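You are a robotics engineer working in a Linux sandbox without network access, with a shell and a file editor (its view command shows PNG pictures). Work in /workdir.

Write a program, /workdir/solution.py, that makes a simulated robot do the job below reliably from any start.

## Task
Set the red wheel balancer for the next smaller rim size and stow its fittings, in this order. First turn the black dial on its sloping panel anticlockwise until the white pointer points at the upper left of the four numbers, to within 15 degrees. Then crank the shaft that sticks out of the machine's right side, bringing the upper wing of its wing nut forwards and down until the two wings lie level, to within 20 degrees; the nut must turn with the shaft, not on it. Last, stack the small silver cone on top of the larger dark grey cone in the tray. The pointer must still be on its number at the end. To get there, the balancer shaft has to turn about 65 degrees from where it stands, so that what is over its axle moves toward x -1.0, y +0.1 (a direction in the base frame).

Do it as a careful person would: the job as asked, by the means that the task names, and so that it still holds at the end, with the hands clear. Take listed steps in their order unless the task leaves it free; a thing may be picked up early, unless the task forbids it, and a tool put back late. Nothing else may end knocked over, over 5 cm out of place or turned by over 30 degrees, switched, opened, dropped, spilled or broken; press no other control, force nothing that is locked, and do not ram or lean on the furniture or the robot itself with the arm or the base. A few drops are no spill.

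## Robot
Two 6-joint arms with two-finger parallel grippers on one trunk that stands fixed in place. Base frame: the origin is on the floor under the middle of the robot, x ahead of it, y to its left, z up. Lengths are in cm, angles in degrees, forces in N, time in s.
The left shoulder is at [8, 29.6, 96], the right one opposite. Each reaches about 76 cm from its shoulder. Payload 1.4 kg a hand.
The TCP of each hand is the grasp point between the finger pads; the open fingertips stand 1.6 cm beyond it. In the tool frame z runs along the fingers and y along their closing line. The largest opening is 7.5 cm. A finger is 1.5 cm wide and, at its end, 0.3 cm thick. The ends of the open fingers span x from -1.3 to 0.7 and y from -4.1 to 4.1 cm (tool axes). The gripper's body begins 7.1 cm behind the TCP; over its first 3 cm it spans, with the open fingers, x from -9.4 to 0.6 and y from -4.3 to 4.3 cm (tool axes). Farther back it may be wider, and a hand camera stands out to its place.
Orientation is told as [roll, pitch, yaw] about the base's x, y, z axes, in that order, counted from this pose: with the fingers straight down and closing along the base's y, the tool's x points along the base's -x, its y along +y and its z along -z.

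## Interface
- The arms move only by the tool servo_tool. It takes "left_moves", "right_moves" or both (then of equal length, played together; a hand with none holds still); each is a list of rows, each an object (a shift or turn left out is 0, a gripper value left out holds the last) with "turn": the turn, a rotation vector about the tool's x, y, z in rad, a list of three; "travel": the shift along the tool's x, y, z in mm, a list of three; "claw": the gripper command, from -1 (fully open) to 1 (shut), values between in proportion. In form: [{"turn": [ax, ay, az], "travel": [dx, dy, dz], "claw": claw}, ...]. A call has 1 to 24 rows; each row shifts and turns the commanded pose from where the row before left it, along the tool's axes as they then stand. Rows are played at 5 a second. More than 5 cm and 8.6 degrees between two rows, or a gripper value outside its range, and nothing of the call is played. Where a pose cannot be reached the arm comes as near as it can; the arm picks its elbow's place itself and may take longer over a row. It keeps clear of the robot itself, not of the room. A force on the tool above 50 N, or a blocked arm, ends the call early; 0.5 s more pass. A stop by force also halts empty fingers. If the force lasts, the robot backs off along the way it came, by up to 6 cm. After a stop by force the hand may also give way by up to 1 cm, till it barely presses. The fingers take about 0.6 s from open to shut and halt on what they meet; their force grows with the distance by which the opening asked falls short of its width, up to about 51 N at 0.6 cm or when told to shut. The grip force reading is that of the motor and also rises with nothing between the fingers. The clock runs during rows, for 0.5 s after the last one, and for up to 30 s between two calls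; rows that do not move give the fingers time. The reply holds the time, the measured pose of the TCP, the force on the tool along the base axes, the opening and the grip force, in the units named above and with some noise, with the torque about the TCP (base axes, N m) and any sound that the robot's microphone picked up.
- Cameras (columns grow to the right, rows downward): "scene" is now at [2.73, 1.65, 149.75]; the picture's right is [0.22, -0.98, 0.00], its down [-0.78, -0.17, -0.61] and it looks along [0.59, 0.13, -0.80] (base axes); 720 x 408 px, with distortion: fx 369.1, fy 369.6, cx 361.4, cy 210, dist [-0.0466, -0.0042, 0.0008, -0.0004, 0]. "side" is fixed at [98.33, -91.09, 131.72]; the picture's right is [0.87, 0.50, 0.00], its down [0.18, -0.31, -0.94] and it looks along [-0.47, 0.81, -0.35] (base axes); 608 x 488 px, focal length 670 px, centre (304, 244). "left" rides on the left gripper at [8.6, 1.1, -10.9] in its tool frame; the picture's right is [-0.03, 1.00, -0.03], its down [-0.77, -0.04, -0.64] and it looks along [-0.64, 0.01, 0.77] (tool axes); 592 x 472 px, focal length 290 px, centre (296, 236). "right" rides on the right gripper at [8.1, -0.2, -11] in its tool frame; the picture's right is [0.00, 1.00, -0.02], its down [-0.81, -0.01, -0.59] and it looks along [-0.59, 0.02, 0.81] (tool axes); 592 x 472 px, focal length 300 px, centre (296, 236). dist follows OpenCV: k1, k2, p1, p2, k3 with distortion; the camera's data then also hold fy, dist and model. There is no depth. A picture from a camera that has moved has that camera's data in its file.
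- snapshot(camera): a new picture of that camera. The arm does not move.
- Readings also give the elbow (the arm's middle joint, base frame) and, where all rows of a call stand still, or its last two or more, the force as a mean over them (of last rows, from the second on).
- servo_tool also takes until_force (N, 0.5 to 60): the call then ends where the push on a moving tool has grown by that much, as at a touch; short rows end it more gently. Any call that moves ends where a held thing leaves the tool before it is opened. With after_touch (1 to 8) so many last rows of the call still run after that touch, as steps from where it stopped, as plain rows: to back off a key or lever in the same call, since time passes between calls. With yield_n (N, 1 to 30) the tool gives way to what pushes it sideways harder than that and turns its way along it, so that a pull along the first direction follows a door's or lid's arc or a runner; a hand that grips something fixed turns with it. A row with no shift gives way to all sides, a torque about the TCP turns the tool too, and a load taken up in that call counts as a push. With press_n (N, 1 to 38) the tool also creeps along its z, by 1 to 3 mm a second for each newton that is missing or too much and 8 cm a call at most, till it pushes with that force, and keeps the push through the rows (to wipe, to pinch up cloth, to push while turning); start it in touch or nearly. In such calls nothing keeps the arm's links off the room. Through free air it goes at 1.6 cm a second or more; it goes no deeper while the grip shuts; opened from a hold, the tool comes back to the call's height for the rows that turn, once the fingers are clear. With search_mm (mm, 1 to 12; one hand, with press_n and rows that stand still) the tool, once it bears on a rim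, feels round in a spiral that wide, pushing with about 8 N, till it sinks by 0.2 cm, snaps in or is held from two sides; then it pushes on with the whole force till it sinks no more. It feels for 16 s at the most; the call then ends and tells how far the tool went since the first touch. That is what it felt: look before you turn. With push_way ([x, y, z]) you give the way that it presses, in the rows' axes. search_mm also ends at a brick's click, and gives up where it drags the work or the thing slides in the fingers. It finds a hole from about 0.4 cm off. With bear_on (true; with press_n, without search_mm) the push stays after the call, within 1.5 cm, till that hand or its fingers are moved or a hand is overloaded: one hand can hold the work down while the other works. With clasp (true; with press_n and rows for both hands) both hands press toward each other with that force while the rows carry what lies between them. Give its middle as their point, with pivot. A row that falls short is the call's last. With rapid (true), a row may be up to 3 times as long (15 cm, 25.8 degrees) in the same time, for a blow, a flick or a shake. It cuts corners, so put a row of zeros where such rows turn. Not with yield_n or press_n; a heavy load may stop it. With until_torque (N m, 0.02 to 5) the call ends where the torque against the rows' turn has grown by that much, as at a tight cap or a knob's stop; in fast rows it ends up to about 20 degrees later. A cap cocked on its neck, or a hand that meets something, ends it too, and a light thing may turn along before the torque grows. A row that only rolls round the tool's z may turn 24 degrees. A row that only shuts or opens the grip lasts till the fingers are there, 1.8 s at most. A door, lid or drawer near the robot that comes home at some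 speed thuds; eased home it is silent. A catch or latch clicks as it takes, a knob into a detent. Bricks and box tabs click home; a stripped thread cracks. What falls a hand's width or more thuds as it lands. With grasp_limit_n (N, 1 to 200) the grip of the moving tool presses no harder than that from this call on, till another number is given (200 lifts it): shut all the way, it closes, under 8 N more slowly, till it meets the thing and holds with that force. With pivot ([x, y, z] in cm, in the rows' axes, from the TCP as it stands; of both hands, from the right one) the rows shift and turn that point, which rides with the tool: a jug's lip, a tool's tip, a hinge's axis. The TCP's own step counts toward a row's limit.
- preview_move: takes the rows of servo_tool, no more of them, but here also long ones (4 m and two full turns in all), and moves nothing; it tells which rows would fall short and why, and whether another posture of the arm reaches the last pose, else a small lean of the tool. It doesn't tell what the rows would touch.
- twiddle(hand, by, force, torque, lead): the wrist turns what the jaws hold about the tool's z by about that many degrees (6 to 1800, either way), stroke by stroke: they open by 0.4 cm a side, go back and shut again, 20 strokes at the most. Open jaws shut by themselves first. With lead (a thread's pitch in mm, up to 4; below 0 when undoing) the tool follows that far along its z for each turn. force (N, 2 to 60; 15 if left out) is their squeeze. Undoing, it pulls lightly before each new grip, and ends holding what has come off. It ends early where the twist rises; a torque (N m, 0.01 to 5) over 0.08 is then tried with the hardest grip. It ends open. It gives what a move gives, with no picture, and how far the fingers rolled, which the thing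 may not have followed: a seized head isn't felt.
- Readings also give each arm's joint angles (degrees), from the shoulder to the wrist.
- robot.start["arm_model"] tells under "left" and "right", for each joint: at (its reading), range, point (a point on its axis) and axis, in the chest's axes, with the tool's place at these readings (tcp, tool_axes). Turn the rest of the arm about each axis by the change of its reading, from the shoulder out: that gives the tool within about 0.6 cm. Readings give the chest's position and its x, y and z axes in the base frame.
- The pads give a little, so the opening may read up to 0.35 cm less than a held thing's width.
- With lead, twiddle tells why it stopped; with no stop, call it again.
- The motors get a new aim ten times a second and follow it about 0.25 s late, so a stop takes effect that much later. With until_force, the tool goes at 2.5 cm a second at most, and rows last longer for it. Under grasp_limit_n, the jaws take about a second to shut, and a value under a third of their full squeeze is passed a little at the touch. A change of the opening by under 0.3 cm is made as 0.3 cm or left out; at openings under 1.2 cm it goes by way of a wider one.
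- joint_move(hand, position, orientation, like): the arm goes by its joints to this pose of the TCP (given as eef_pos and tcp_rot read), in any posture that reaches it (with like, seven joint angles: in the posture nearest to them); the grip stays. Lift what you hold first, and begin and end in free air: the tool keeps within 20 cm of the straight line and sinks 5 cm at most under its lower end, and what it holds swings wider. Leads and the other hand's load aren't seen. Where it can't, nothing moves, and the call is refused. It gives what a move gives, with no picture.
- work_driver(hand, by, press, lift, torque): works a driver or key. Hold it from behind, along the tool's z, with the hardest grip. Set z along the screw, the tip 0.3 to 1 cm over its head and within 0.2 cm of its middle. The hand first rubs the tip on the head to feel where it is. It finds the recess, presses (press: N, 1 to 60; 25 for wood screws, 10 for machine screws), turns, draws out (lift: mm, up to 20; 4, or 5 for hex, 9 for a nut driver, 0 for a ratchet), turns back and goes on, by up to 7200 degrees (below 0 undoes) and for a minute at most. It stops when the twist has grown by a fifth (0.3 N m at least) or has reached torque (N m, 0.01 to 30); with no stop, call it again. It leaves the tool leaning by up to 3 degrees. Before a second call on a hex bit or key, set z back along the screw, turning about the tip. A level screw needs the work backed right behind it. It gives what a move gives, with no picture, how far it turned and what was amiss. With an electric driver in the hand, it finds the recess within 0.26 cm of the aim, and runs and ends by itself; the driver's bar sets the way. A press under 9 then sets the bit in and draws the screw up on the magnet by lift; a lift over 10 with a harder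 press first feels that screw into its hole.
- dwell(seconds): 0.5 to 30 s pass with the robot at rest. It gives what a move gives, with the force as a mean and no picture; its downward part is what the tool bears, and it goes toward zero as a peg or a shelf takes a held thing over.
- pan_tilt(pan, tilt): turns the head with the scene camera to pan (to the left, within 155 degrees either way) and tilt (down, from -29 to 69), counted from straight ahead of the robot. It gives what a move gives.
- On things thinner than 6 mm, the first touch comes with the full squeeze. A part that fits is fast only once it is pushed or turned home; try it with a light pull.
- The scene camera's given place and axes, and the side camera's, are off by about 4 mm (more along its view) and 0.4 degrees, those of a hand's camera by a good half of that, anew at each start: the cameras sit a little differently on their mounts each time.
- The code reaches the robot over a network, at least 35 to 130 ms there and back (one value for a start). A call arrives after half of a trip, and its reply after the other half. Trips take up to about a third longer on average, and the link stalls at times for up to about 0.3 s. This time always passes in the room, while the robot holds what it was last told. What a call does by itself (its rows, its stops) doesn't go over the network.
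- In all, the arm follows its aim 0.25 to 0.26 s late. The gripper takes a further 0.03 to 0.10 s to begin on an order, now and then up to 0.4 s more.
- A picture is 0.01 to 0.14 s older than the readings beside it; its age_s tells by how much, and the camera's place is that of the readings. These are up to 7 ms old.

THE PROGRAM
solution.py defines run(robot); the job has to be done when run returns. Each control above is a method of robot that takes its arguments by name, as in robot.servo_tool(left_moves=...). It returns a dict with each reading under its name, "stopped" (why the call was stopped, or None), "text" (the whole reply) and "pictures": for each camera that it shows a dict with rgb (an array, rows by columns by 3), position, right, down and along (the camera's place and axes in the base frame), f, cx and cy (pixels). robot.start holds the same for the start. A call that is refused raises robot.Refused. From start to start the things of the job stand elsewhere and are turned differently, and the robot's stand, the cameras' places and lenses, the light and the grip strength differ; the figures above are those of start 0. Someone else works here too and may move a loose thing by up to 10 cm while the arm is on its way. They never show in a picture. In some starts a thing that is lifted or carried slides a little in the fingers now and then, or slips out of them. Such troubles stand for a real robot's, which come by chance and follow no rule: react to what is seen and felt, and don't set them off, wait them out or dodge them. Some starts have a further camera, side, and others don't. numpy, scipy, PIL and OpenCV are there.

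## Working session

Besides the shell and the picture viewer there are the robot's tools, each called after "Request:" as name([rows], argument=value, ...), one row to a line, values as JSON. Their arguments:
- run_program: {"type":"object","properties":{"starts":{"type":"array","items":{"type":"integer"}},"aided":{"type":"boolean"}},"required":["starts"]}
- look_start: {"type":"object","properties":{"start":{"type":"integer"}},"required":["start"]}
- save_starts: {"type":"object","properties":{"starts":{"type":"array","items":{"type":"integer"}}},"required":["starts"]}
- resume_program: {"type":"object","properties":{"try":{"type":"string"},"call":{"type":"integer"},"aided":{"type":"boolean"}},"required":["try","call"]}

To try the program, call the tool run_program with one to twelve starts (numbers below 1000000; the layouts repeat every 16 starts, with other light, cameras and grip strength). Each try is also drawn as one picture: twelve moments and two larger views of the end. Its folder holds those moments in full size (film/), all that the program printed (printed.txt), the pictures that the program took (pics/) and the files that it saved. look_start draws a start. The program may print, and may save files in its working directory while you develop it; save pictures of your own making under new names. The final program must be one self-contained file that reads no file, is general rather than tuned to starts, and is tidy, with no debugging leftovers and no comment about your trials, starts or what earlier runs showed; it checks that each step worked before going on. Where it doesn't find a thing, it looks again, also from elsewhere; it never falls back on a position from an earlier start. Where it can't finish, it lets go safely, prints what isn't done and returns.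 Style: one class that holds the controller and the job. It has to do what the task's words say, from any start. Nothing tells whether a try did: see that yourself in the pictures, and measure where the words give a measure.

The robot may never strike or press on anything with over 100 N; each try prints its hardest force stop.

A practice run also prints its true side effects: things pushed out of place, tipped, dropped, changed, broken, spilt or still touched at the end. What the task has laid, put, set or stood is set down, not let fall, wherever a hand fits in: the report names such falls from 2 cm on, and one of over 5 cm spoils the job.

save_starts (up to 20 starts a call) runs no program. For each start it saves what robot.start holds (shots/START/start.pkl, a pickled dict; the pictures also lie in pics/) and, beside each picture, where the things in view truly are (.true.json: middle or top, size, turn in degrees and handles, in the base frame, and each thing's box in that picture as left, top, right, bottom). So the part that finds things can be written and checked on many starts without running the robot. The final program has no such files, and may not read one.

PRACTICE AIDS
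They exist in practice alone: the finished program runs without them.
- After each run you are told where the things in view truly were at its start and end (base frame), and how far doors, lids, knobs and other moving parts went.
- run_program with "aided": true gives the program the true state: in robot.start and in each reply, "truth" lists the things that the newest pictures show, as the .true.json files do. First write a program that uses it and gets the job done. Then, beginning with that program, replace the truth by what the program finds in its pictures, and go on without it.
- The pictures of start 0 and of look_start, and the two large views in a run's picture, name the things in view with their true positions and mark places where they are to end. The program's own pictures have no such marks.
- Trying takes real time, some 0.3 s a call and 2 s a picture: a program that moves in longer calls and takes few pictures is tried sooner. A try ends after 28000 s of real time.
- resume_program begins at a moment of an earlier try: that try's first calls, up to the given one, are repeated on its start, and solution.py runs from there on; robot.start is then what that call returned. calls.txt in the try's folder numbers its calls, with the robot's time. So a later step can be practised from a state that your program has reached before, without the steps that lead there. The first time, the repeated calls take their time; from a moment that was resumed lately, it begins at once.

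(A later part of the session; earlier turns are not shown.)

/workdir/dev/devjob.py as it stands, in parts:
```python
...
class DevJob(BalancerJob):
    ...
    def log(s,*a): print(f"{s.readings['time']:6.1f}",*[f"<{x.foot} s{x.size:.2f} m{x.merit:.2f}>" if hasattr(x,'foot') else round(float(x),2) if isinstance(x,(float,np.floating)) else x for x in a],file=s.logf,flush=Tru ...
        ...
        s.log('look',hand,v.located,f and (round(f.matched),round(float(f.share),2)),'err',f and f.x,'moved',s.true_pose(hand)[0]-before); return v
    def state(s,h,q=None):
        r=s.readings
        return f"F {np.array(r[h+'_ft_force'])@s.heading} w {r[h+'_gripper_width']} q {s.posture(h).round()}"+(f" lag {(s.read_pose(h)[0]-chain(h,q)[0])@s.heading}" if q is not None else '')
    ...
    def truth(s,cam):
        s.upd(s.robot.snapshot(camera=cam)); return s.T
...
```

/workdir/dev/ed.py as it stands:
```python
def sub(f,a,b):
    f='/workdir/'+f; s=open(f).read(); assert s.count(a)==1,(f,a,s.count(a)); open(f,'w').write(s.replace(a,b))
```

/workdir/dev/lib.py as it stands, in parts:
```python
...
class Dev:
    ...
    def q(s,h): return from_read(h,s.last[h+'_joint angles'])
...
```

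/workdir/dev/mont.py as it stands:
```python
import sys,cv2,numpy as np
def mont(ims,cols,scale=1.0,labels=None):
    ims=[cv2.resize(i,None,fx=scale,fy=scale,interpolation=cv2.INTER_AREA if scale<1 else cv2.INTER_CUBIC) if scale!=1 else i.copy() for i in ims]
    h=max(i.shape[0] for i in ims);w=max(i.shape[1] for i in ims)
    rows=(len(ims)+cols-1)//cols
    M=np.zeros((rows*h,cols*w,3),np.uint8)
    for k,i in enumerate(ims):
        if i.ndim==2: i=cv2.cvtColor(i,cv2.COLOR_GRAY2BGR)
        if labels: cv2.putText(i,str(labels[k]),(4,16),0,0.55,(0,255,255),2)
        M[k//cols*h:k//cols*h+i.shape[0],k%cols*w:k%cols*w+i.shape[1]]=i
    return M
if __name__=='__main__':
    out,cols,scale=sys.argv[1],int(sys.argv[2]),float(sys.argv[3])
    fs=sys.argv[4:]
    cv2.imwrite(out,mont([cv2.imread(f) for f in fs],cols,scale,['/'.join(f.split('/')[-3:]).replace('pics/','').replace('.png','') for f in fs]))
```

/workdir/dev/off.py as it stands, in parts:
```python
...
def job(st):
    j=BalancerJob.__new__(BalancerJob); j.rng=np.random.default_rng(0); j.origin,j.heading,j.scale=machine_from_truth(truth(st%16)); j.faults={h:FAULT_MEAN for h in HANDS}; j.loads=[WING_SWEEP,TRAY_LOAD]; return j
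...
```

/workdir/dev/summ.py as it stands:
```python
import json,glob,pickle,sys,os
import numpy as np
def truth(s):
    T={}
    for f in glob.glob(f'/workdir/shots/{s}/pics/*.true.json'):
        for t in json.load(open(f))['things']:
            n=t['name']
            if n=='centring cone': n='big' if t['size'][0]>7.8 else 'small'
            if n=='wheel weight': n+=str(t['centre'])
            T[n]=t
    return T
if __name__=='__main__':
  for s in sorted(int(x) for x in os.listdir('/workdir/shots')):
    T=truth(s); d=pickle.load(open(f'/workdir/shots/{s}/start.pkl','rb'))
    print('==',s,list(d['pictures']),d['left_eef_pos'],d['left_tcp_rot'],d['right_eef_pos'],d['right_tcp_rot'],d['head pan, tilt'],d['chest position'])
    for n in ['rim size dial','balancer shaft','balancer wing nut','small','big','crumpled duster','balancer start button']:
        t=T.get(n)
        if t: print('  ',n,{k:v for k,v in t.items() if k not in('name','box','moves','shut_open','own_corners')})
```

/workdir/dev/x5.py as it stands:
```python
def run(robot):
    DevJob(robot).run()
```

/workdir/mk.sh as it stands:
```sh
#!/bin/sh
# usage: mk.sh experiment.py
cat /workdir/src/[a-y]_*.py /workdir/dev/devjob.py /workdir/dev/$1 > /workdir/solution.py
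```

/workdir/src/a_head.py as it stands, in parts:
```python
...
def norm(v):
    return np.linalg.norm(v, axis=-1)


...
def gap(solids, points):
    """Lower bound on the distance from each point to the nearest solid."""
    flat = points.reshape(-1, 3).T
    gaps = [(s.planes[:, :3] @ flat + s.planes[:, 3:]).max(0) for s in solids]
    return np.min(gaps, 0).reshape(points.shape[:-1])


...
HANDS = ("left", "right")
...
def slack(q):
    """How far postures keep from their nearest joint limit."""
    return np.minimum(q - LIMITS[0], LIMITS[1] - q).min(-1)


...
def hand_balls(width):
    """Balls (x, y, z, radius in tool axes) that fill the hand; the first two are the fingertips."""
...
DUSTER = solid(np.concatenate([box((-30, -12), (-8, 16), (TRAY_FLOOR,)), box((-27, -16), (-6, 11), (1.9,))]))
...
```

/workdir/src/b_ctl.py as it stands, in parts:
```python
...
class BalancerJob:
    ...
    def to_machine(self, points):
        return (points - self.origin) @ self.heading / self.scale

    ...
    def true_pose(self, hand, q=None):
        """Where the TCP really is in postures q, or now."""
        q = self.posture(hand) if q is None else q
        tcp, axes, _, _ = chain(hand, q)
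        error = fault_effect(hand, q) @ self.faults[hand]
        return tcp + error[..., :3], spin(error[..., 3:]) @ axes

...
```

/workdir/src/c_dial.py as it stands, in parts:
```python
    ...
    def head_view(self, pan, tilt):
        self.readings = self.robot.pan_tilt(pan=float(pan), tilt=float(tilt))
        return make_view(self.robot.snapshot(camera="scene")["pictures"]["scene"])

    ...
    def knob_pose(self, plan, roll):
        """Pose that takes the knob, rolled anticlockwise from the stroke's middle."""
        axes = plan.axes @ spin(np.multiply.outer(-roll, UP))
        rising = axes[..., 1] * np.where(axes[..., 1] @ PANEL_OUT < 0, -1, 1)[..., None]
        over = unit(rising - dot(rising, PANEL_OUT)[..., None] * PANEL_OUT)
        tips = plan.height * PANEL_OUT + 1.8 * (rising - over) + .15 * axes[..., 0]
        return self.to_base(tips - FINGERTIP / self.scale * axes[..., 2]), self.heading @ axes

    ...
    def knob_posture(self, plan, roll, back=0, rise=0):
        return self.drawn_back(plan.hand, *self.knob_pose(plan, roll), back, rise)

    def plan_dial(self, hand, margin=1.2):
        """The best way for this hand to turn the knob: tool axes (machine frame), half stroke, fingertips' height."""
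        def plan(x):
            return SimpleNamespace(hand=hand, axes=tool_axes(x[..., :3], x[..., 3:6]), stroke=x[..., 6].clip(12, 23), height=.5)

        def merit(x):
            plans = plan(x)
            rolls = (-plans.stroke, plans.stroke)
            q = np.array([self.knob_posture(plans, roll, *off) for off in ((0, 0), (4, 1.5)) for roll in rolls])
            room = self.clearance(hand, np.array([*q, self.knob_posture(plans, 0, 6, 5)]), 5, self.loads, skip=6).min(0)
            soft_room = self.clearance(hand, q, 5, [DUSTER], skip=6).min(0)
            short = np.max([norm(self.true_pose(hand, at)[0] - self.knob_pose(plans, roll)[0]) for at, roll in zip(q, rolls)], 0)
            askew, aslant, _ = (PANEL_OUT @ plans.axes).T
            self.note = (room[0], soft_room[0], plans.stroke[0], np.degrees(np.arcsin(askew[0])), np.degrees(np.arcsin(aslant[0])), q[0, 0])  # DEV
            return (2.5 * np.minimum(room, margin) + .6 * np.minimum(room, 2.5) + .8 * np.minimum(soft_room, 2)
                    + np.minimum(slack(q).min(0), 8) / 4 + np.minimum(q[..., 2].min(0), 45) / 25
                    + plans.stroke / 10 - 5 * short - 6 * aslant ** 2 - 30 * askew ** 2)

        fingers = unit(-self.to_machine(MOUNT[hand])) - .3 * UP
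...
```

View /workdir/view/a.png

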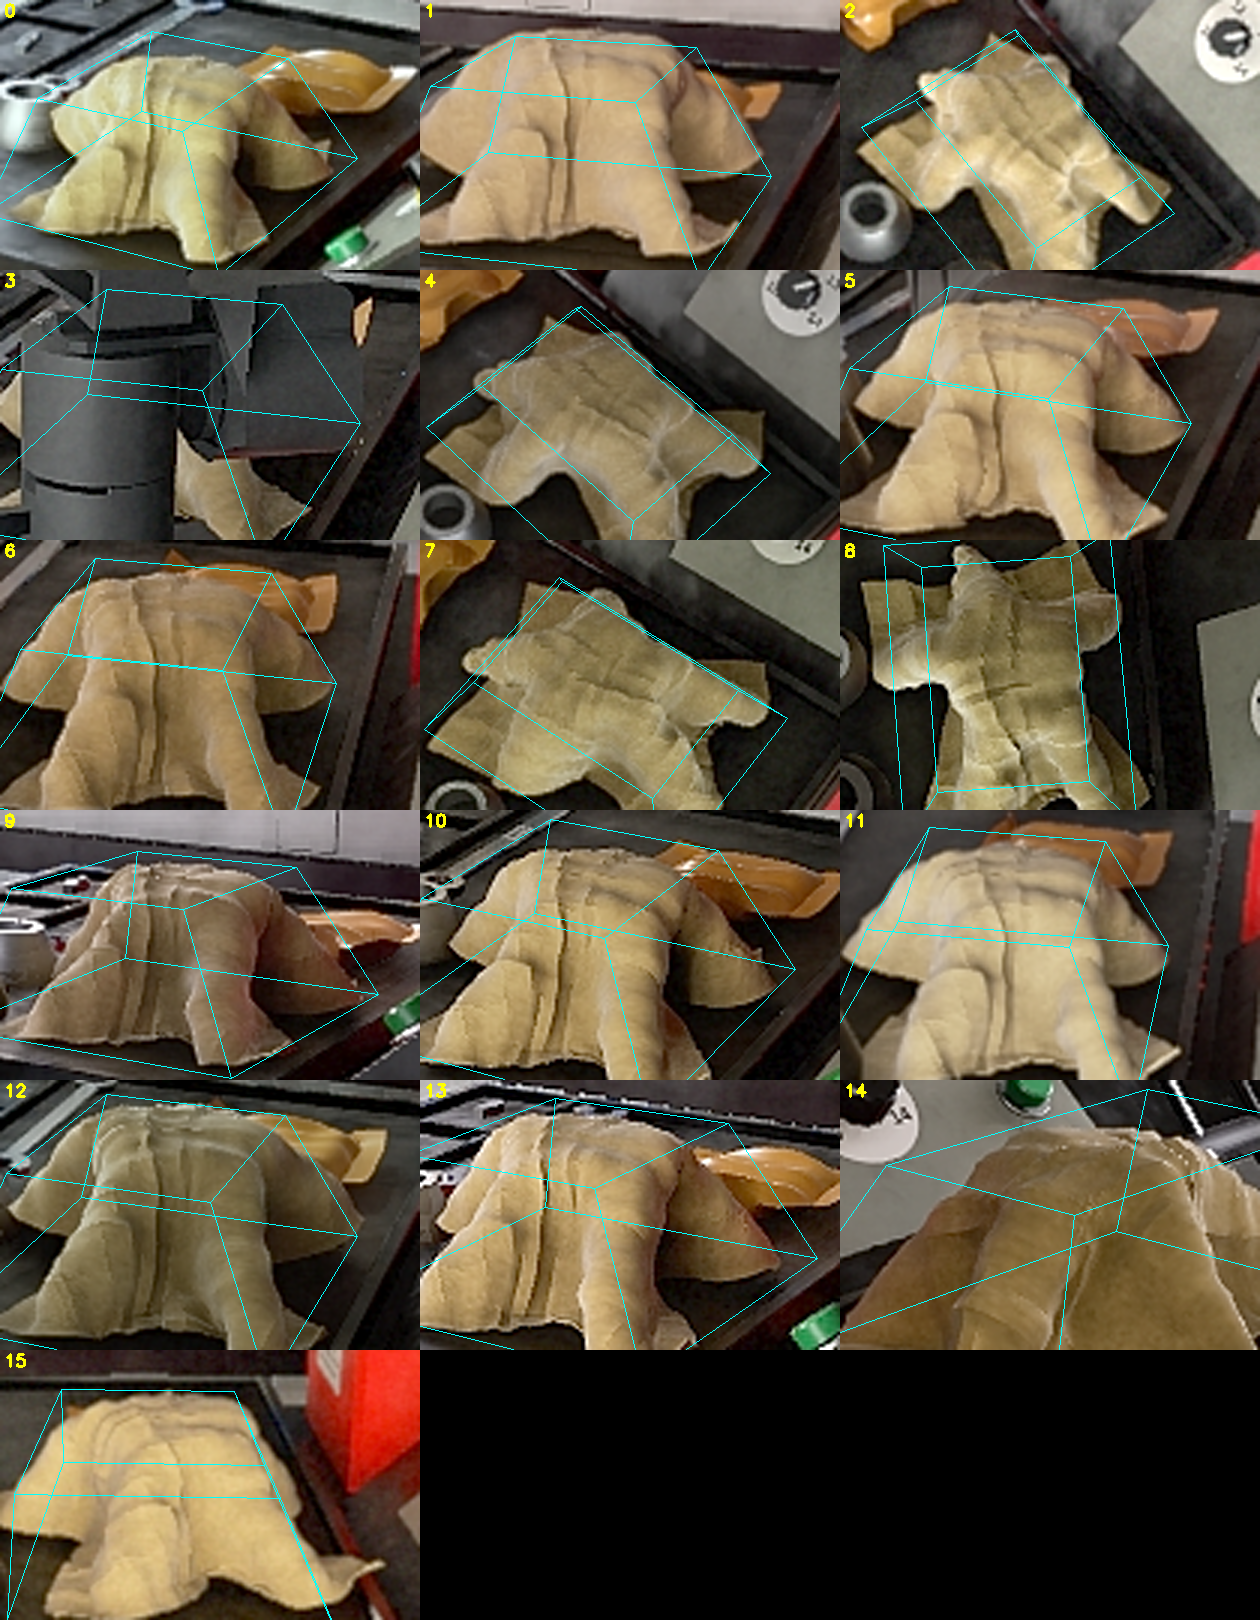

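```bash
cd /workdir/dev && python - <<'EOF'
from ed import sub
sub('src/c_dial.py','''            return (2.5 * np.minimum(room, margin) + .6 * np.minimum(room, 2.5) + .8 * np.minimum(soft_room, 2)
                    + np.minimum(slack(q).min(0), 8) / 4 + np.minimum(q[..., 2].min(0), 45) / 25
''','''            return (2.5 * np.minimum(room, margin) + .6 * np.minimum(room, 2.5)
                    + np.minimum(soft_room, -.5) + .8 * np.minimum(soft_room, 2)
                    + np.minimum(slack(q).min(0), 8) / 4 + np.minimum(q[..., 2].min(0), 45) / 25
''')
sub('src/c_dial.py','clip(12, 23)','clip(9, 23)')
EOF
cat > t38.py <<'EOF'
from off import *
def perball(j,hand,q,width,S):
    tcp,axes=j.true_pose(hand,q); b=hand_balls(width); c=tcp+b[:,:3]@axes.T
    g=j.scale*gap(S,j.to_machine(c))-b[:,3]; k=g.argmin(); return f"{g[k]:.1f}@{b[k,:3]}->{j.to_machine(c[k])}"
for st,dx in ((7,0),(7,.7),(7,1.4),(11,1.4),(9,1.4),(5,1.4),(6,.7),(2,0)):
  for h in HANDS if st==7 else HANDS[:1]:
   for seed in (0,1):
    j=job(st); j.rng=np.random.default_rng(seed); j.origin=j.origin+[dx,0,0]; p=j.plan_dial(h)
    print(st,dx,h,round(p.merit,1),np.array(j.note[:5]),j.note[5].round(),*[perball(j,h,j.knob_posture(p,r),5,[DUSTER]) for r in (-p.stroke,p.stroke)],'short',max(norm(j.true_pose(h,j.knob_posture(p,r))[0]-j.knob_pose(p,r)[0]) for r in (-p.stroke,p.stroke)).round(2))
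EOF
timeout 500 python t38.py | sed 's/  */ /g'
```

```text
7 0 left 0.1 [ 1.2 -2.5 9. -3.9 41.8] [-25. 79. 28. -13. -13. 94.] -2.5@[ -4.4 0. -14. ]->[-16.8 -4.4 2.4] -2.5@[ 9. 0. -12.2]->[-15.4 8.4 0. ] short 0.0
7 0 left 0.1 [ 1.2 -2.5 9. -4.6 41.7] [-25. 79. 28. -13. -14. 93.] -2.5@[ -4.4 0. -14. ]->[-16.8 -4.4 2.4] -2.5@[ 9. 0. -12.2]->[-15.3 8.4 0.1] short 0.0
7 0 right -1.6 [ 1.2 -2. 9. -17.2 -45.5] [ 28. 79. 22. 2. -22. -91.] -1.1@[ -7.8 0. -10.3]->[-15. -3.1 2.8] -2.0@[ -7.8 0. -10.3]->[-15. -4.2 0.7] short 0.0
7 0 right -1.7 [ 1.2 -2. 9. -16.9 -46.5] [ 28. 77. 26. -1. -21. -92.] -1.2@[ -7.8 0. -10.3]->[-15. -3.1 2.7] -2.1@[ -7.8 0. -10.3]->[-15. -4.2 0.6] short 0.0
7 0.7 left -6.1 [ 1.2 -1.5 9. 1.7 35.1] [-25. 84. 14. 4. -14. 105.] -1.4@[ -4.4 0. -14. ]->[-17.4 -4.4 3.5] -1.4@[ 9. 0. -12.2]->[-16.1 8.5 2.8] short 1.34
7 0.7 left -6.1 [ 1.2 -1.5 9. 1.3 35.2] [-25. 84. 14. 3. -15. 105.] -1.4@[ -4.4 0. -14. ]->[-17.2 -4.7 3.5] -1.4@[ 9. 0. -12.2]->[-16.3 8.2 2.8] short 1.33
7 0.7 right -2.5 [ 1.1 -1.9 9. -18.6 -47. ] [ 27. 79. 22. 0. -18. -92.] -1.0@[ -7.8 0. -10.3]->[-14.9 -3.7 2.7] -2.0@[ -7.8 0. -10.3]->[-14.9 -4.8 0.6] short 0.0
7 0.7 right -2.5 [ 1.1 -2. 9. -18.1 -47.4] [ 27. 79. 22. -0. -19. -92.] -1.0@[ -7.8 0. -10.3]->[-14.9 -3.7 2.7] -1.9@[ -7.8 0. -10.3]->[-14.9 -4.8 0.6] short 0.0
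7 1.4 left -9.7 [ 1.1 -1.6 9. 3. 35.4] [-25. 84. 14. 3. -11. 104.] -1.6@[ -4.4 0. -11. ]->[-14.8 -5. 2.6] -1.6@[ 9. 0. -12.2]->[-17. 7.8 2.6] short 1.87
7 1.4 left -9.7 [ 1.1 -1.6 9. 3.3 35.3] [-25. 84. 14. 3. -11. 104.] -1.6@[ -4.4 0. -11. ]->[-14.8 -5.1 2.7] -1.6@[ 9. 0. -12.2]->[-17.1 7.8 2.6] short 1.92
7 1.4 right -3.9 [ 0.8 -1.6 9. -20.8 -48. ] [ 26. 79. 22. -0. -13. -92.] -0.8@[-8.3 3.7 -7.9]->[-13.8 -3.4 -1.2] -1.6@[ -7.8 0. -10.3]->[-14.6 -5.7 0.8] short 0.0
7 1.4 right -3.9 [ 0.8 -1.8 9. -18.7 -48.9] [ 26. 80. 20. -0. -15. -94.] -0.9@[-8.3 3.7 -7.9]->[-13.8 -3.3 -1.3] -1.7@[ -7.8 0. -10.3]->[-14.7 -5.6 0.7] short 0.0
11 1.4 left 4.3 [ 2.2 -0.8 9. -5.6 -35.2] [ -2. 77. 22. 1. 10. -76.] -0.1@[ 9. 0. -12.2]->[-15.1 -8.5 0.7] -0.8@[ -4.4 0. -14. ]->[-16.4 4.1 4.1] short 0.0
11 1.4 left 4.4 [ 2.2 -0.8 9. -5.7 -35.4] [ -2. 77. 22. 1. 9. -74.] 0.1@[ 9. 0. -12.2]->[-15. -8.6 1.1] -0.8@[ -4.4 0. -14. ]->[-16.4 4.1 4.1] short 0.0
9 1.4 left 3.6 [ 1.1 -0.7 9. 7.9 33. ] [-21. 90. 23. -10. -19. 106.] -0.7@[ -4.4 0. -14. ]->[-16.9 -7.5 4.4] -0.7@[ 9. 0. -12.2]->[-17.8 7.1 3.6] short 0.0
9 1.4 left 3.5 [ 1.2 -0.8 9. 7.3 33.3] [-21. 91. 23. -10. -20. 106.] -0.8@[ -4.4 0. -14. ]->[-17.1 -7.3 4.3] -0.8@[ 9. 0. -12.2]->[-17.7 7.3 3.6] short 0.0
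5 1.4 left 4.1 [ 2. -1. 9. -3.3 -36.6] [-18. 81. 22. -3. 13. -75.] -0.9@[ 9. 0. -12.2]->[-15.8 -7.7 0.7] -0.9@[ -4.4 0. -14. ]->[-16.3 5.1 3.9] short 0.0
5 1.4 left 4.1 [ 2.1 -0.9 9. -4.1 -36.8] [-18. 81. 22. -3. 12. -73.] -0.9@[ 9. 0. -12.2]->[-15.8 -7.8 0.6] -0.9@[ -4.4 0. -14. ]->[-16.3 5. 4. ] short 0.0
6 0.7 left 6.6 [ 2.5 0.2 9.6 -1.3 -29. ] [-10. 75. 22. 10. 8. -87.] 1.3@[ -4.4 0. -11. ]->[-13. 3.2 5.4] 0.2@[ -4.4 0. -14. ]->[-16.2 2.8 5. ] short 0.0
6 0.7 left 6.5 [ 2.5 0.2 9.7 -1.2 -29. ] [-10. 75. 22. 10. 8. -87.] 1.3@[ -4.4 0. -11. ]->[-12.9 3.3 5.4] 0.1@[ -4.4 0. -14. ]->[-16.2 2.9 5. ] short 0.0
2 0 left 8.3 [ 3.3 1.6 9. -3.7 -24.7] [ 4. 66. 30. 14. 0. -78.] 1.7@[ 9. 0. -12.2]->[-13.5 -9.4 4.3] 1.7@[ -4.4 0. -11. ]->[-12.6 3.4 5.3] short 0.0
2 0 left 8.3 [ 3.4 1.7 9.3 -4.1 -24.3] [ 4. 67. 29. 16. 1. -77.] 1.7@[ 9. 0. -12.2]->[-13.4 -9.4 4.3] 1.7@[ -4.4 0. -11. ]->[-12.6 3.3 5.4] short 0.0
```

```bash
cd /workdir/dev && python - <<'EOF'
from ed import sub
sub('src/c_dial.py','clip(9, 23)','clip(11, 23)')
sub('dev/devjob.py','''    def state(s,h,q=None):''','''    def head_view(s,pan,tilt):
        v=super().head_view(pan,tilt); d=s.T.get('crumpled duster')
        if d:
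            P=np.array([d['centre'],*[d[k] for k in d if 'corner' in k][0]]); s.D0=getattr(s,'D0',P)
            if s.origin is not None: s.log('duster moved',norm(P-s.D0))
        return v
    def state(s,h,q=None):''')
EOF
python - <<'EOF'
import sys; sys.path.insert(0,'/workdir/dev')
from summ import truth
print(truth(7)['crumpled duster'])
EOF
cd .. && ./mk.sh x5.py
```

```text
{'name': 'crumpled duster', 'centre': [65.0, 11.6, 90.9], 'corners': [[67.9, -2.3, 89.5], [78.1, 17.8, 88.0], [62.8, 26.4, 88.0], [51.3, 6.4, 88.1]], 'top_z': 96.6, 'own_corners': [[62.8, 26.4, 88.0], [51.3, 6.4, 88.1], [67.9, -2.3, 89.5], [78.1, 17.8, 88.0]], 'lies_open': 0.53, 'box': [35, 421, 181, 472]}
```

```bash
cd /workdir/dev && python - <<'EOF'
from ed import sub
sub('dev/devjob.py',"*[d[k] for k in d if 'corner' in k][0]])","*d['own_corners'],[0,0,d['top_z']]])")
EOF
cd .. && ./mk.sh x5.py
```

```text
(no output)
```

Request:
run_program(starts=[57,58,59,23,39,43,21,71], aided=true)

```text
start 57: the program ran to its end; ended at 252 s after 175 calls; force stops 0; side effects: none; picture: runs/027_start57/film.png
truly, at the start (base frame, cm): rim size dial middle [77.2, -0.1, 84.7], turned to 160.0 degrees (shut 0.0, open 240.0); balancer shaft middle [37.4, -2.7, 64.2], turned to 25.0 degrees (shut 0.0, open 360.0); centring cone middle [62.4, 27.9, 79.3], turned -140.0 degrees; centring cone middle [55.4, 20.4, 79.5], turned 143.0 degrees; wheel weight middle [47.3, 26.8, 78.1], turned -109.0 degrees; balancer wing nut middle [30.1, -8.7, 64.2], turned to 0.0 degrees (shut 0.0, open 180.0); wheel weight middle [57.0, 36.2, 78.1], turned -120.0 degrees; crumpled duster middle [68.5, 16.2, 80.4], its own corners [[68.4, 30.0, 77.9], [55.6, 14.8, 77.9], [68.6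, 3.4, 79.0], [81.3, 19.0, 77.8]], 52% lying open; balancer start button middle [68.9, -5.5, 83.1], slid to -0.0 (shut 0.0, open 0.6)
truly, at the end (base frame, cm): rim size dial middle [77.2, -0.1, 84.7], turned to 79.8 degrees (shut 0.0, open 240.0); balancer shaft middle [37.4, -2.7, 64.2], turned to 91.8 degrees (shut 0.0, open 360.0); centring cone middle [55.7, 20.3, 82.9], turned -140.0 degrees; centring cone middle [55.4, 20.4, 79.5], turned 143.0 degrees; balancer hood middle [59.3, -54.9, 110.9], turned to -0.0 degrees (shut 58.0, open 0.0)
truly, parts that move: rim size dial turns from 0 (shut) to 240 (open) degrees: 160 at the start, 79.7 to 160 on the way, 79.8 at the end; balancer shaft turns from 0 (shut) to 360 (open) degrees: 25 at the start, 25 to 91.8 on the way, 91.8 at the end; balancer wing nut turns from 0 (shut) to 180 (open) degrees: 0 at the start, 0 to 0.2 on the way, 0.2 at the end; balancer start button slides from 0 (shut) to 6 (open) mm: -0 at the start, -0 to -0 on the way, -0 at the end; balancer hood turns from 58 (shut) to 0 (open) degrees: -0 at the start, -0 to -0 on the way, -0 at the end; balancer calibrate button slides from 0 (shut) to 6 (open) mm: -0 at the start, -0 to -0 on the way, -0 at the end

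start 58: the program ran to its end; ended at 210 s after 144 calls; force stops 0; side effects: none; picture: runs/027_start58/film.png
truly, at the start (base frame, cm): rim size dial middle [74.3, 29.1, 83.7], turned to 160.0 degrees (shut 0.0, open 240.0); balancer shaft middle [54.3, -5.0, 63.4], turned to 25.0 degrees (shut 0.0, open 360.0); centring cone middle [43.1, 32.5, 78.5], turned -84.0 degrees; centring cone middle [46.4, 20.4, 78.7], turned -66.0 degrees; wheel weight middle [34.4, 19.6, 77.2], turned -51.0 degrees; wheel weight middle [33.6, 34.1, 77.4], turned -67.0 degrees; wheel weight middle [32.8, 47.3, 77.2], turned -77.0 degrees; crumpled duster middle [56.1, 30.9, 79.5], its own corners [[45.2, 38.6, 77.0], [50.3, 19.6, 76.9], [66.6, 24.0, 78.1], [60.5, 43.0, 76.9]], 51% lying open; spanner middle [38.4, 52.3, 77.2], turned -84.0 degrees; wheel weight middle [30.2, 59.7, 77.2], turned -88.0 degrees; weights bag middle [55.1, 51.3, 77.9]
truly, at the end (base frame, cm): rim size dial middle [74.3, 29.1, 83.7], turned to 78.4 degrees (shut 0.0, open 240.0); balancer shaft middle [54.3, -5.0, 63.4], turned to 90.1 degrees (shut 0.0, open 360.0); centring cone middle [46.8, 20.1, 82.2], turned -84.0 degrees; centring cone middle [46.5, 20.4, 78.7], turned -66.0 degrees; wheel weight middle [30.2, 59.7, 77.2], turned -88.0 degrees; wheel weight middle [32.8, 47.3, 77.2], turned -77.0 degrees; spanner middle [38.4, 52.3, 77.2], turned -84.0 degrees; wheel weight middle [33.6, 34.1, 77.4], turned -67.0 degrees
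truly, parts that move: rim size dial turns from 0 (shut) to 240 (open) degrees: 160 at the start, 78.4 to 160 on the way, 78.4 at the end; balancer shaft turns from 0 (shut) to 360 (open) degrees: 25 at the start, 25 to 90.1 on the way, 90.1 at the end; balancer calibrate button slides from 0 (shut) to 6 (open) mm: -0 at the start, -0 to -0 on the way, -0 at the end; balancer start button slides from 0 (shut) to 6 (open) mm: -0 at the start, -0 to -0 on the way, -0 at the end; balancer wing nut turns from 0 (shut) to 180 (open) degrees: -0 at the start, -0 to 0.1 on the way, 0.1 at the end

start 59: the program ran to its end; ended at 262 s after 183 calls; force stops 0; side effects: none; picture: runs/027_start59/film.png
truly, at the start (base frame, cm): rim size dial middle [83.1, 25.7, 96.4], turned to 160.0 degrees (shut 0.0, open 240.0); balancer shaft middle [60.5, -12.9, 73.3], turned to 25.0 degrees (shut 0.0, open 360.0); centring cone middle [47.8, 29.5, 90.3], turned -84.0 degrees; centring cone middle [53.4, 14.3, 90.6], turned -135.0 degrees; wheel weight middle [36.7, 44.5, 89.0], turned -73.0 degrees; wheel weight middle [34.5, 59.9, 89.0], turned -80.0 degrees; wheel weight middle [35.6, 31.1, 89.0], turned -67.0 degrees; spanner middle [42.6, 52.9, 88.9], turned -82.0 degrees; balancer wing nut middle [61.6, -23.5, 73.3], turned to 0.0 degrees (shut 0.0, open 180.0); wheel weight middle [39.5, 15.2, 89.0], turned -50.0 degrees; weights bag middle [61.4, 50.7, 90.0]
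truly, at the end (base frame, cm): rim size dial middle [83.1, 25.7, 96.4], turned to 79.7 degrees (shut 0.0, open 240.0); balancer shaft middle [60.5, -12.9, 73.3], turned to 96.5 degrees (shut 0.0, open 360.0); centring cone middle [53.1, 13.7, 94.4], turned -84.0 degrees; centring cone middle [53.3, 14.2, 90.6], turned -136.0 degrees; wheel weight middle [34.5, 59.9, 89.0], turned -80.0 degrees; wheel weight middle [36.7, 44.5, 89.0], turned -73.0 degrees; spanner middle [42.6, 52.9, 88.9], turned -82.0 degrees; wheel weight middle [35.6, 31.1, 89.0], turned -67.0 degrees
truly, parts that move: rim size dial turns from 0 (shut) to 240 (open) degrees: 160 at the start, 79.7 to 160 on the way, 79.7 at the end; balancer shaft turns from 0 (shut) to 360 (open) degrees: 25 at the start, 25 to 96.5 on the way, 96.5 at the end; balancer wing nut turns from 0 (shut) to 180 (open) degrees: 0 at the start, 0 to 0.5 on the way, 0.5 at the end; balancer calibrate button slides from 0 (shut) to 6 (open) mm: -0 at the start, -0 to -0 on the way, -0 at the end; balancer start button slides from 0 (shut) to 6 (open) mm: -0 at the start, -0 to -0 on the way, -0 at the end

start 23: the program ran to its end; ended at 387 s after 287 calls; force stops 0; side effects: none; picture: runs/027_start23/film.png
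truly, at the start (base frame, cm): rim size dial middle [77.9, -4.3, 95.7], turned to 160.0 degrees (shut 0.0, open 240.0); balancer shaft middle [34.9, -15.7, 72.8], turned to 25.0 degrees (shut 0.0, open 360.0); centring cone middle [55.7, 23.2, 89.7], turned -129.0 degrees; centring cone middle [47.1, 9.7, 89.9], turned 69.0 degrees; wheel weight middle [39.2, 20.5, 88.3], turned -98.0 degrees; wheel weight middle [48.6, 30.0, 88.4], turned -115.0 degrees; balancer wing nut middle [28.2, -23.9, 72.8], turned to 0.0 degrees (shut 0.0, open 180.0); wheel weight middle [59.4, 43.0, 88.3], turned -124.0 degrees; balancer start button middle [70.0, -12.0, 93.9], slid to -0.0 (shut 0.0, open 0.6); balancer calibrate button middle [74.1, -15.3, 98.7], slid to -0.0 (shut 0.0, open 0.6); crumpled duster middle [65.0, 11.6, 90.9], its own corners [[62.8, 26.4, 88.0], [51.3, 6.4, 88.1], [67.9, -2.3, 89.5], [78.1, 17.8, 88.0]], 53% lying open; spanner middle [68.5, 42.8, 88.3], turned -125.0 degrees; wheel weight middle [67.4, 55.2, 88.3], turned -124.0 degrees
truly, at the end (base frame, cm): rim size dial middle [77.9, -4.3, 95.7], turned to 82.3 degrees (shut 0.0, open 240.0); balancer shaft middle [34.9, -15.7, 72.8], turned to 94.5 degrees (shut 0.0, open 360.0); centring cone middle [47.6, 9.0, 93.6], turned -130.0 degrees; centring cone middle [47.1, 9.7, 89.9], turned 69.0 degrees; wheel weight middle [39.2, 20.5, 88.3], turned -98.0 degrees; wheel weight middle [48.6, 30.0, 88.4], turned -115.0 degrees
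truly, parts that move: rim size dial turns from 0 (shut) to 240 (open) degrees: 160 at the start, 82.3 to 160 on the way, 82.3 at the end; balancer shaft turns from 0 (shut) to 360 (open) degrees: 25 at the start, 25 to 94.5 on the way, 94.5 at the end; balancer wing nut turns from 0 (shut) to 180 (open) degrees: 0 at the start, 0 to 0.2 on the way, 0.2 at the end; balancer start button slides from 0 (shut) to 6 (open) mm: -0 at the start, -0 to -0 on the way, -0 at the end; balancer calibrate button slides from 0 (shut) to 6 (open) mm: -0 at the start, -0 to -0 on the way, -0 at the end

start 39: the program ran to its end; ended at 334 s after 234 calls; force stops 0; side effects: none; picture: runs/027_start39/film.png
truly, at the start (base frame, cm): rim size dial middle [77.9, -4.3, 95.7], turned to 160.0 degrees (shut 0.0, open 240.0); balancer shaft middle [34.9, -15.7, 72.8], turned to 25.0 degrees (shut 0.0, open 360.0); centring cone middle [55.7, 23.2, 89.7], turned -129.0 degrees; centring cone middle [47.1, 9.7, 89.9], turned 69.0 degrees; wheel weight middle [39.2, 20.5, 88.3], turned -98.0 degrees; wheel weight middle [48.6, 30.0, 88.4], turned -115.0 degrees; balancer wing nut middle [28.2, -23.9, 72.8], turned to 0.0 degrees (shut 0.0, open 180.0); wheel weight middle [59.4, 43.0, 88.3], turned -124.0 degrees; balancer start button middle [70.0, -12.0, 93.9], slid to -0.0 (shut 0.0, open 0.6); balancer calibrate button middle [74.1, -15.3, 98.7], slid to -0.0 (shut 0.0, open 0.6); crumpled duster middle [65.0, 11.6, 90.9], its own corners [[62.8, 26.4, 88.0], [51.3, 6.4, 88.1], [67.9, -2.3, 89.5], [78.1, 17.8, 88.0]], 53% lying open; spanner middle [68.5, 42.8, 88.3], turned -125.0 degrees; wheel weight middle [67.4, 55.2, 88.3], turned -124.0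 degrees
truly, at the end (base frame, cm): rim size dial middle [77.9, -4.3, 95.7], turned to 86.2 degrees (shut 0.0, open 240.0); balancer shaft middle [34.9, -15.7, 72.8], turned to 93.0 degrees (shut 0.0, open 360.0); centring cone middle [47.5, 9.4, 93.6], turned -131.0 degrees; centring cone middle [46.5, 9.2, 89.9], turned 69.0 degrees; wheel weight middle [39.2, 20.5, 88.3], turned -98.0 degrees; wheel weight middle [48.6, 30.0, 88.4], turned -115.0 degrees
truly, parts that move: rim size dial turns from 0 (shut) to 240 (open) degrees: 160 at the start, 86.2 to 160 on the way, 86.2 at the end; balancer shaft turns from 0 (shut) to 360 (open) degrees: 25 at the start, 25 to 93 on the way, 93 at the end; balancer wing nut turns from 0 (shut) to 180 (open) degrees: 0 at the start, 0 to 0.2 on the way, 0.2 at the end; balancer start button slides from 0 (shut) to 6 (open) mm: -0 at the start, -0 to -0 on the way, -0 at the end; balancer calibrate button slides from 0 (shut) to 6 (open) mm: -0 at the start, -0 to -0 on the way, -0 at the end

start 43: the program ran to its end; ended at 247 s after 171 calls; force stops 0; side effects: none; picture: runs/027_start43/film.png
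truly, at the start (base frame, cm): rim size dial middle [83.1, 25.7, 96.4], turned to 160.0 degrees (shut 0.0, open 240.0); balancer shaft middle [60.5, -12.9, 73.3], turned to 25.0 degrees (shut 0.0, open 360.0); centring cone middle [47.8, 29.5, 90.3], turned -84.0 degrees; centring cone middle [53.4, 14.3, 90.6], turned -135.0 degrees; wheel weight middle [36.7, 44.5, 89.0], turned -73.0 degrees; wheel weight middle [34.5, 59.9, 89.0], turned -80.0 degrees; wheel weight middle [35.6, 31.1, 89.0], turned -67.0 degrees; spanner middle [42.6, 52.9, 88.9], turned -82.0 degrees; balancer wing nut middle [61.6, -23.5, 73.3], turned to 0.0 degrees (shut 0.0, open 180.0); wheel weight middle [39.5, 15.2, 89.0], turned -50.0 degrees; weights bag middle [61.4, 50.7, 90.0]
truly, at the end (base frame, cm): rim size dial middle [83.1, 25.7, 96.4], turned to 81.1 degrees (shut 0.0, open 240.0); balancer shaft middle [60.5, -12.9, 73.3], turned to 95.7 degrees (shut 0.0, open 360.0); centring cone middle [54.0, 13.6, 94.4], turned -84.0 degrees; centring cone middle [53.4, 14.3, 90.6], turned -136.0 degrees; wheel weight middle [34.5, 59.9, 89.0], turned -80.0 degrees; wheel weight middle [36.7, 44.5, 89.0], turned -73.0 degrees; spanner middle [42.6, 52.9, 88.9], turned -82.0 degrees; wheel weight middle [35.6, 31.1, 89.0], turned -67.0 degrees
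truly, parts that move: rim size dial turns from 0 (shut) to 240 (open) degrees: 160 at the start, 81 to 160 on the way, 81.1 at the end; balancer shaft turns from 0 (shut) to 360 (open) degrees: 25 at the start, 25 to 95.7 on the way, 95.7 at the end; balancer wing nut turns from 0 (shut) to 180 (open) degrees: 0 at the start, 0 to 0.2 on the way, 0.2 at the end; balancer calibrate button slides from 0 (shut) to 6 (open) mm: -0 at the start, -0 to -0 on the way, -0 at the end; balancer start button slides from 0 (shut) to 6 (open) mm: -0 at the start, -0 to -0 on the way, -0 at the end

start 21: the program ran to its end; ended at 252 s after 169 calls; force stops 0; side effects: none; picture: runs/027_start21/film.png
truly, at the start (base frame, cm): rim size dial middle [79.6, 4.9, 93.4], turned to 160.0 degrees (shut 0.0, open 240.0); balancer shaft middle [51.9, -29.5, 70.7], turned to 25.0 degrees (shut 0.0, open 360.0); centring cone middle [45.6, 13.7, 87.5], turned -93.0 degrees; centring cone middle [48.9, 2.6, 87.8], turned -28.0 degrees; spanner middle [44.5, 36.3, 86.1], turned -99.0 degrees; weights bag middle [62.0, 32.7, 87.0]; wheel weight middle [35.9, 32.1, 86.2], turned -88.0 degrees; wheel weight middle [35.5, 17.4, 86.1], turned -70.0 degrees; crumpled duster middle [59.9, 9.9, 88.7], its own corners [[49.0, 20.2, 85.9], [52.5, -2.8, 85.9], [70.6, 0.7, 87.3], [66.8, 22.5, 85.8]], 51% lying open; balancer wing nut middle [51.4, -40.0, 70.7], turned to 0.0 degrees (shut 0.0, open 180.0); wheel weight middle [34.8, 2.2, 86.1], turned 123.0 degrees
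truly, at the end (base frame, cm): rim size dial middle [79.6, 4.9, 93.4], turned to 85.0 degrees (shut 0.0, open 240.0); balancer shaft middle [51.9, -29.5, 70.7], turned to 93.5 degrees (shut 0.0, open 360.0); centring cone middle [48.8, 2.4, 91.7], turned -93.0 degrees; centring cone middle [48.9, 2.6, 87.8], turned -28.0 degrees; wheel weight middle [35.9, 45.8, 86.1], turned 85.0 degrees; wheel weight middle [35.9, 32.1, 86.2], turned -88.0 degrees; spanner middle [44.5, 36.3, 86.1], turned -99.0 degrees
truly, parts that move: rim size dial turns from 0 (shut) to 240 (open) degrees: 160 at the start, 85 to 160 on the way, 85 at the end; balancer shaft turns from 0 (shut) to 360 (open) degrees: 25 at the start, 25 to 93.5 on the way, 93.5 at the end; balancer wing nut turns from 0 (shut) to 180 (open) degrees: 0 at the start, 0 to 0.1 on the way, 0.1 at the end; balancer calibrate button slides from 0 (shut) to 6 (open) mm: -0 at the start, -0 to -0 on the way, -0 at the end; balancer start button slides from 0 (shut) to 6 (open) mm: -0 at the start, -0 to -0 on the way, -0 at the end

start 71: the program ran to its end; ended at 262 s after 183 calls; force stops 0; side effects: none; picture: runs/027_start71/film.png
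truly, at the start (base frame, cm): rim size dial middle [77.9, -4.3, 95.7], turned to 160.0 degrees (shut 0.0, open 240.0); balancer shaft middle [34.9, -15.7, 72.8], turned to 25.0 degrees (shut 0.0, open 360.0); centring cone middle [55.7, 23.2, 89.7], turned -129.0 degrees; centring cone middle [47.1, 9.7, 89.9], turned 69.0 degrees; wheel weight middle [39.2, 20.5, 88.3], turned -98.0 degrees; wheel weight middle [48.6, 30.0, 88.4], turned -115.0 degrees; balancer wing nut middle [28.2, -23.9, 72.8], turned to 0.0 degrees (shut 0.0, open 180.0); wheel weight middle [59.4, 43.0, 88.3], turned -124.0 degrees; balancer start button middle [70.0, -12.0, 93.9], slid to -0.0 (shut 0.0, open 0.6); balancer calibrate button middle [74.1, -15.3, 98.7], slid to -0.0 (shut 0.0, open 0.6); crumpled duster middle [65.0, 11.6, 90.9], its own corners [[62.8, 26.4, 88.0], [51.3, 6.4, 88.1], [67.9, -2.3, 89.5], [78.1, 17.8, 88.0]], 53% lying open; spanner middle [68.5, 42.8, 88.3], turned -125.0 degrees; wheel weight middle [67.4, 55.2, 88.3], turned -124.0 degrees
truly, at the end (base frame, cm): rim size dial middle [77.9, -4.3, 95.7], turned to 82.3 degrees (shut 0.0, open 240.0); balancer shaft middle [34.9, -15.7, 72.8], turned to 93.8 degrees (shut 0.0, open 360.0); centring cone middle [46.7, 9.9, 93.6], turned -130.0 degrees; centring cone middle [47.0, 9.6, 89.9], turned 70.0 degrees; wheel weight middle [39.2, 20.5, 88.3], turned -98.0 degrees; wheel weight middle [48.6, 30.0, 88.4], turned -115.0 degrees
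truly, parts that move: rim size dial turns from 0 (shut) to 240 (open) degrees: 160 at the start, 82.3 to 160 on the way, 82.3 at the end; balancer shaft turns from 0 (shut) to 360 (open) degrees: 25 at the start, 25 to 93.8 on the way, 93.8 at the end; balancer wing nut turns from 0 (shut) to 180 (open) degrees: 0 at the start, 0 to 0.1 on the way, 0.1 at the end; balancer start button slides from 0 (shut) to 6 (open) mm: -0 at the start, -0 to -0 on the way, -0 at the end; balancer calibrate button slides from 0 (shut) to 6 (open) mm: -0 at the start, -0 to -0 on the way, -0 at the end
```

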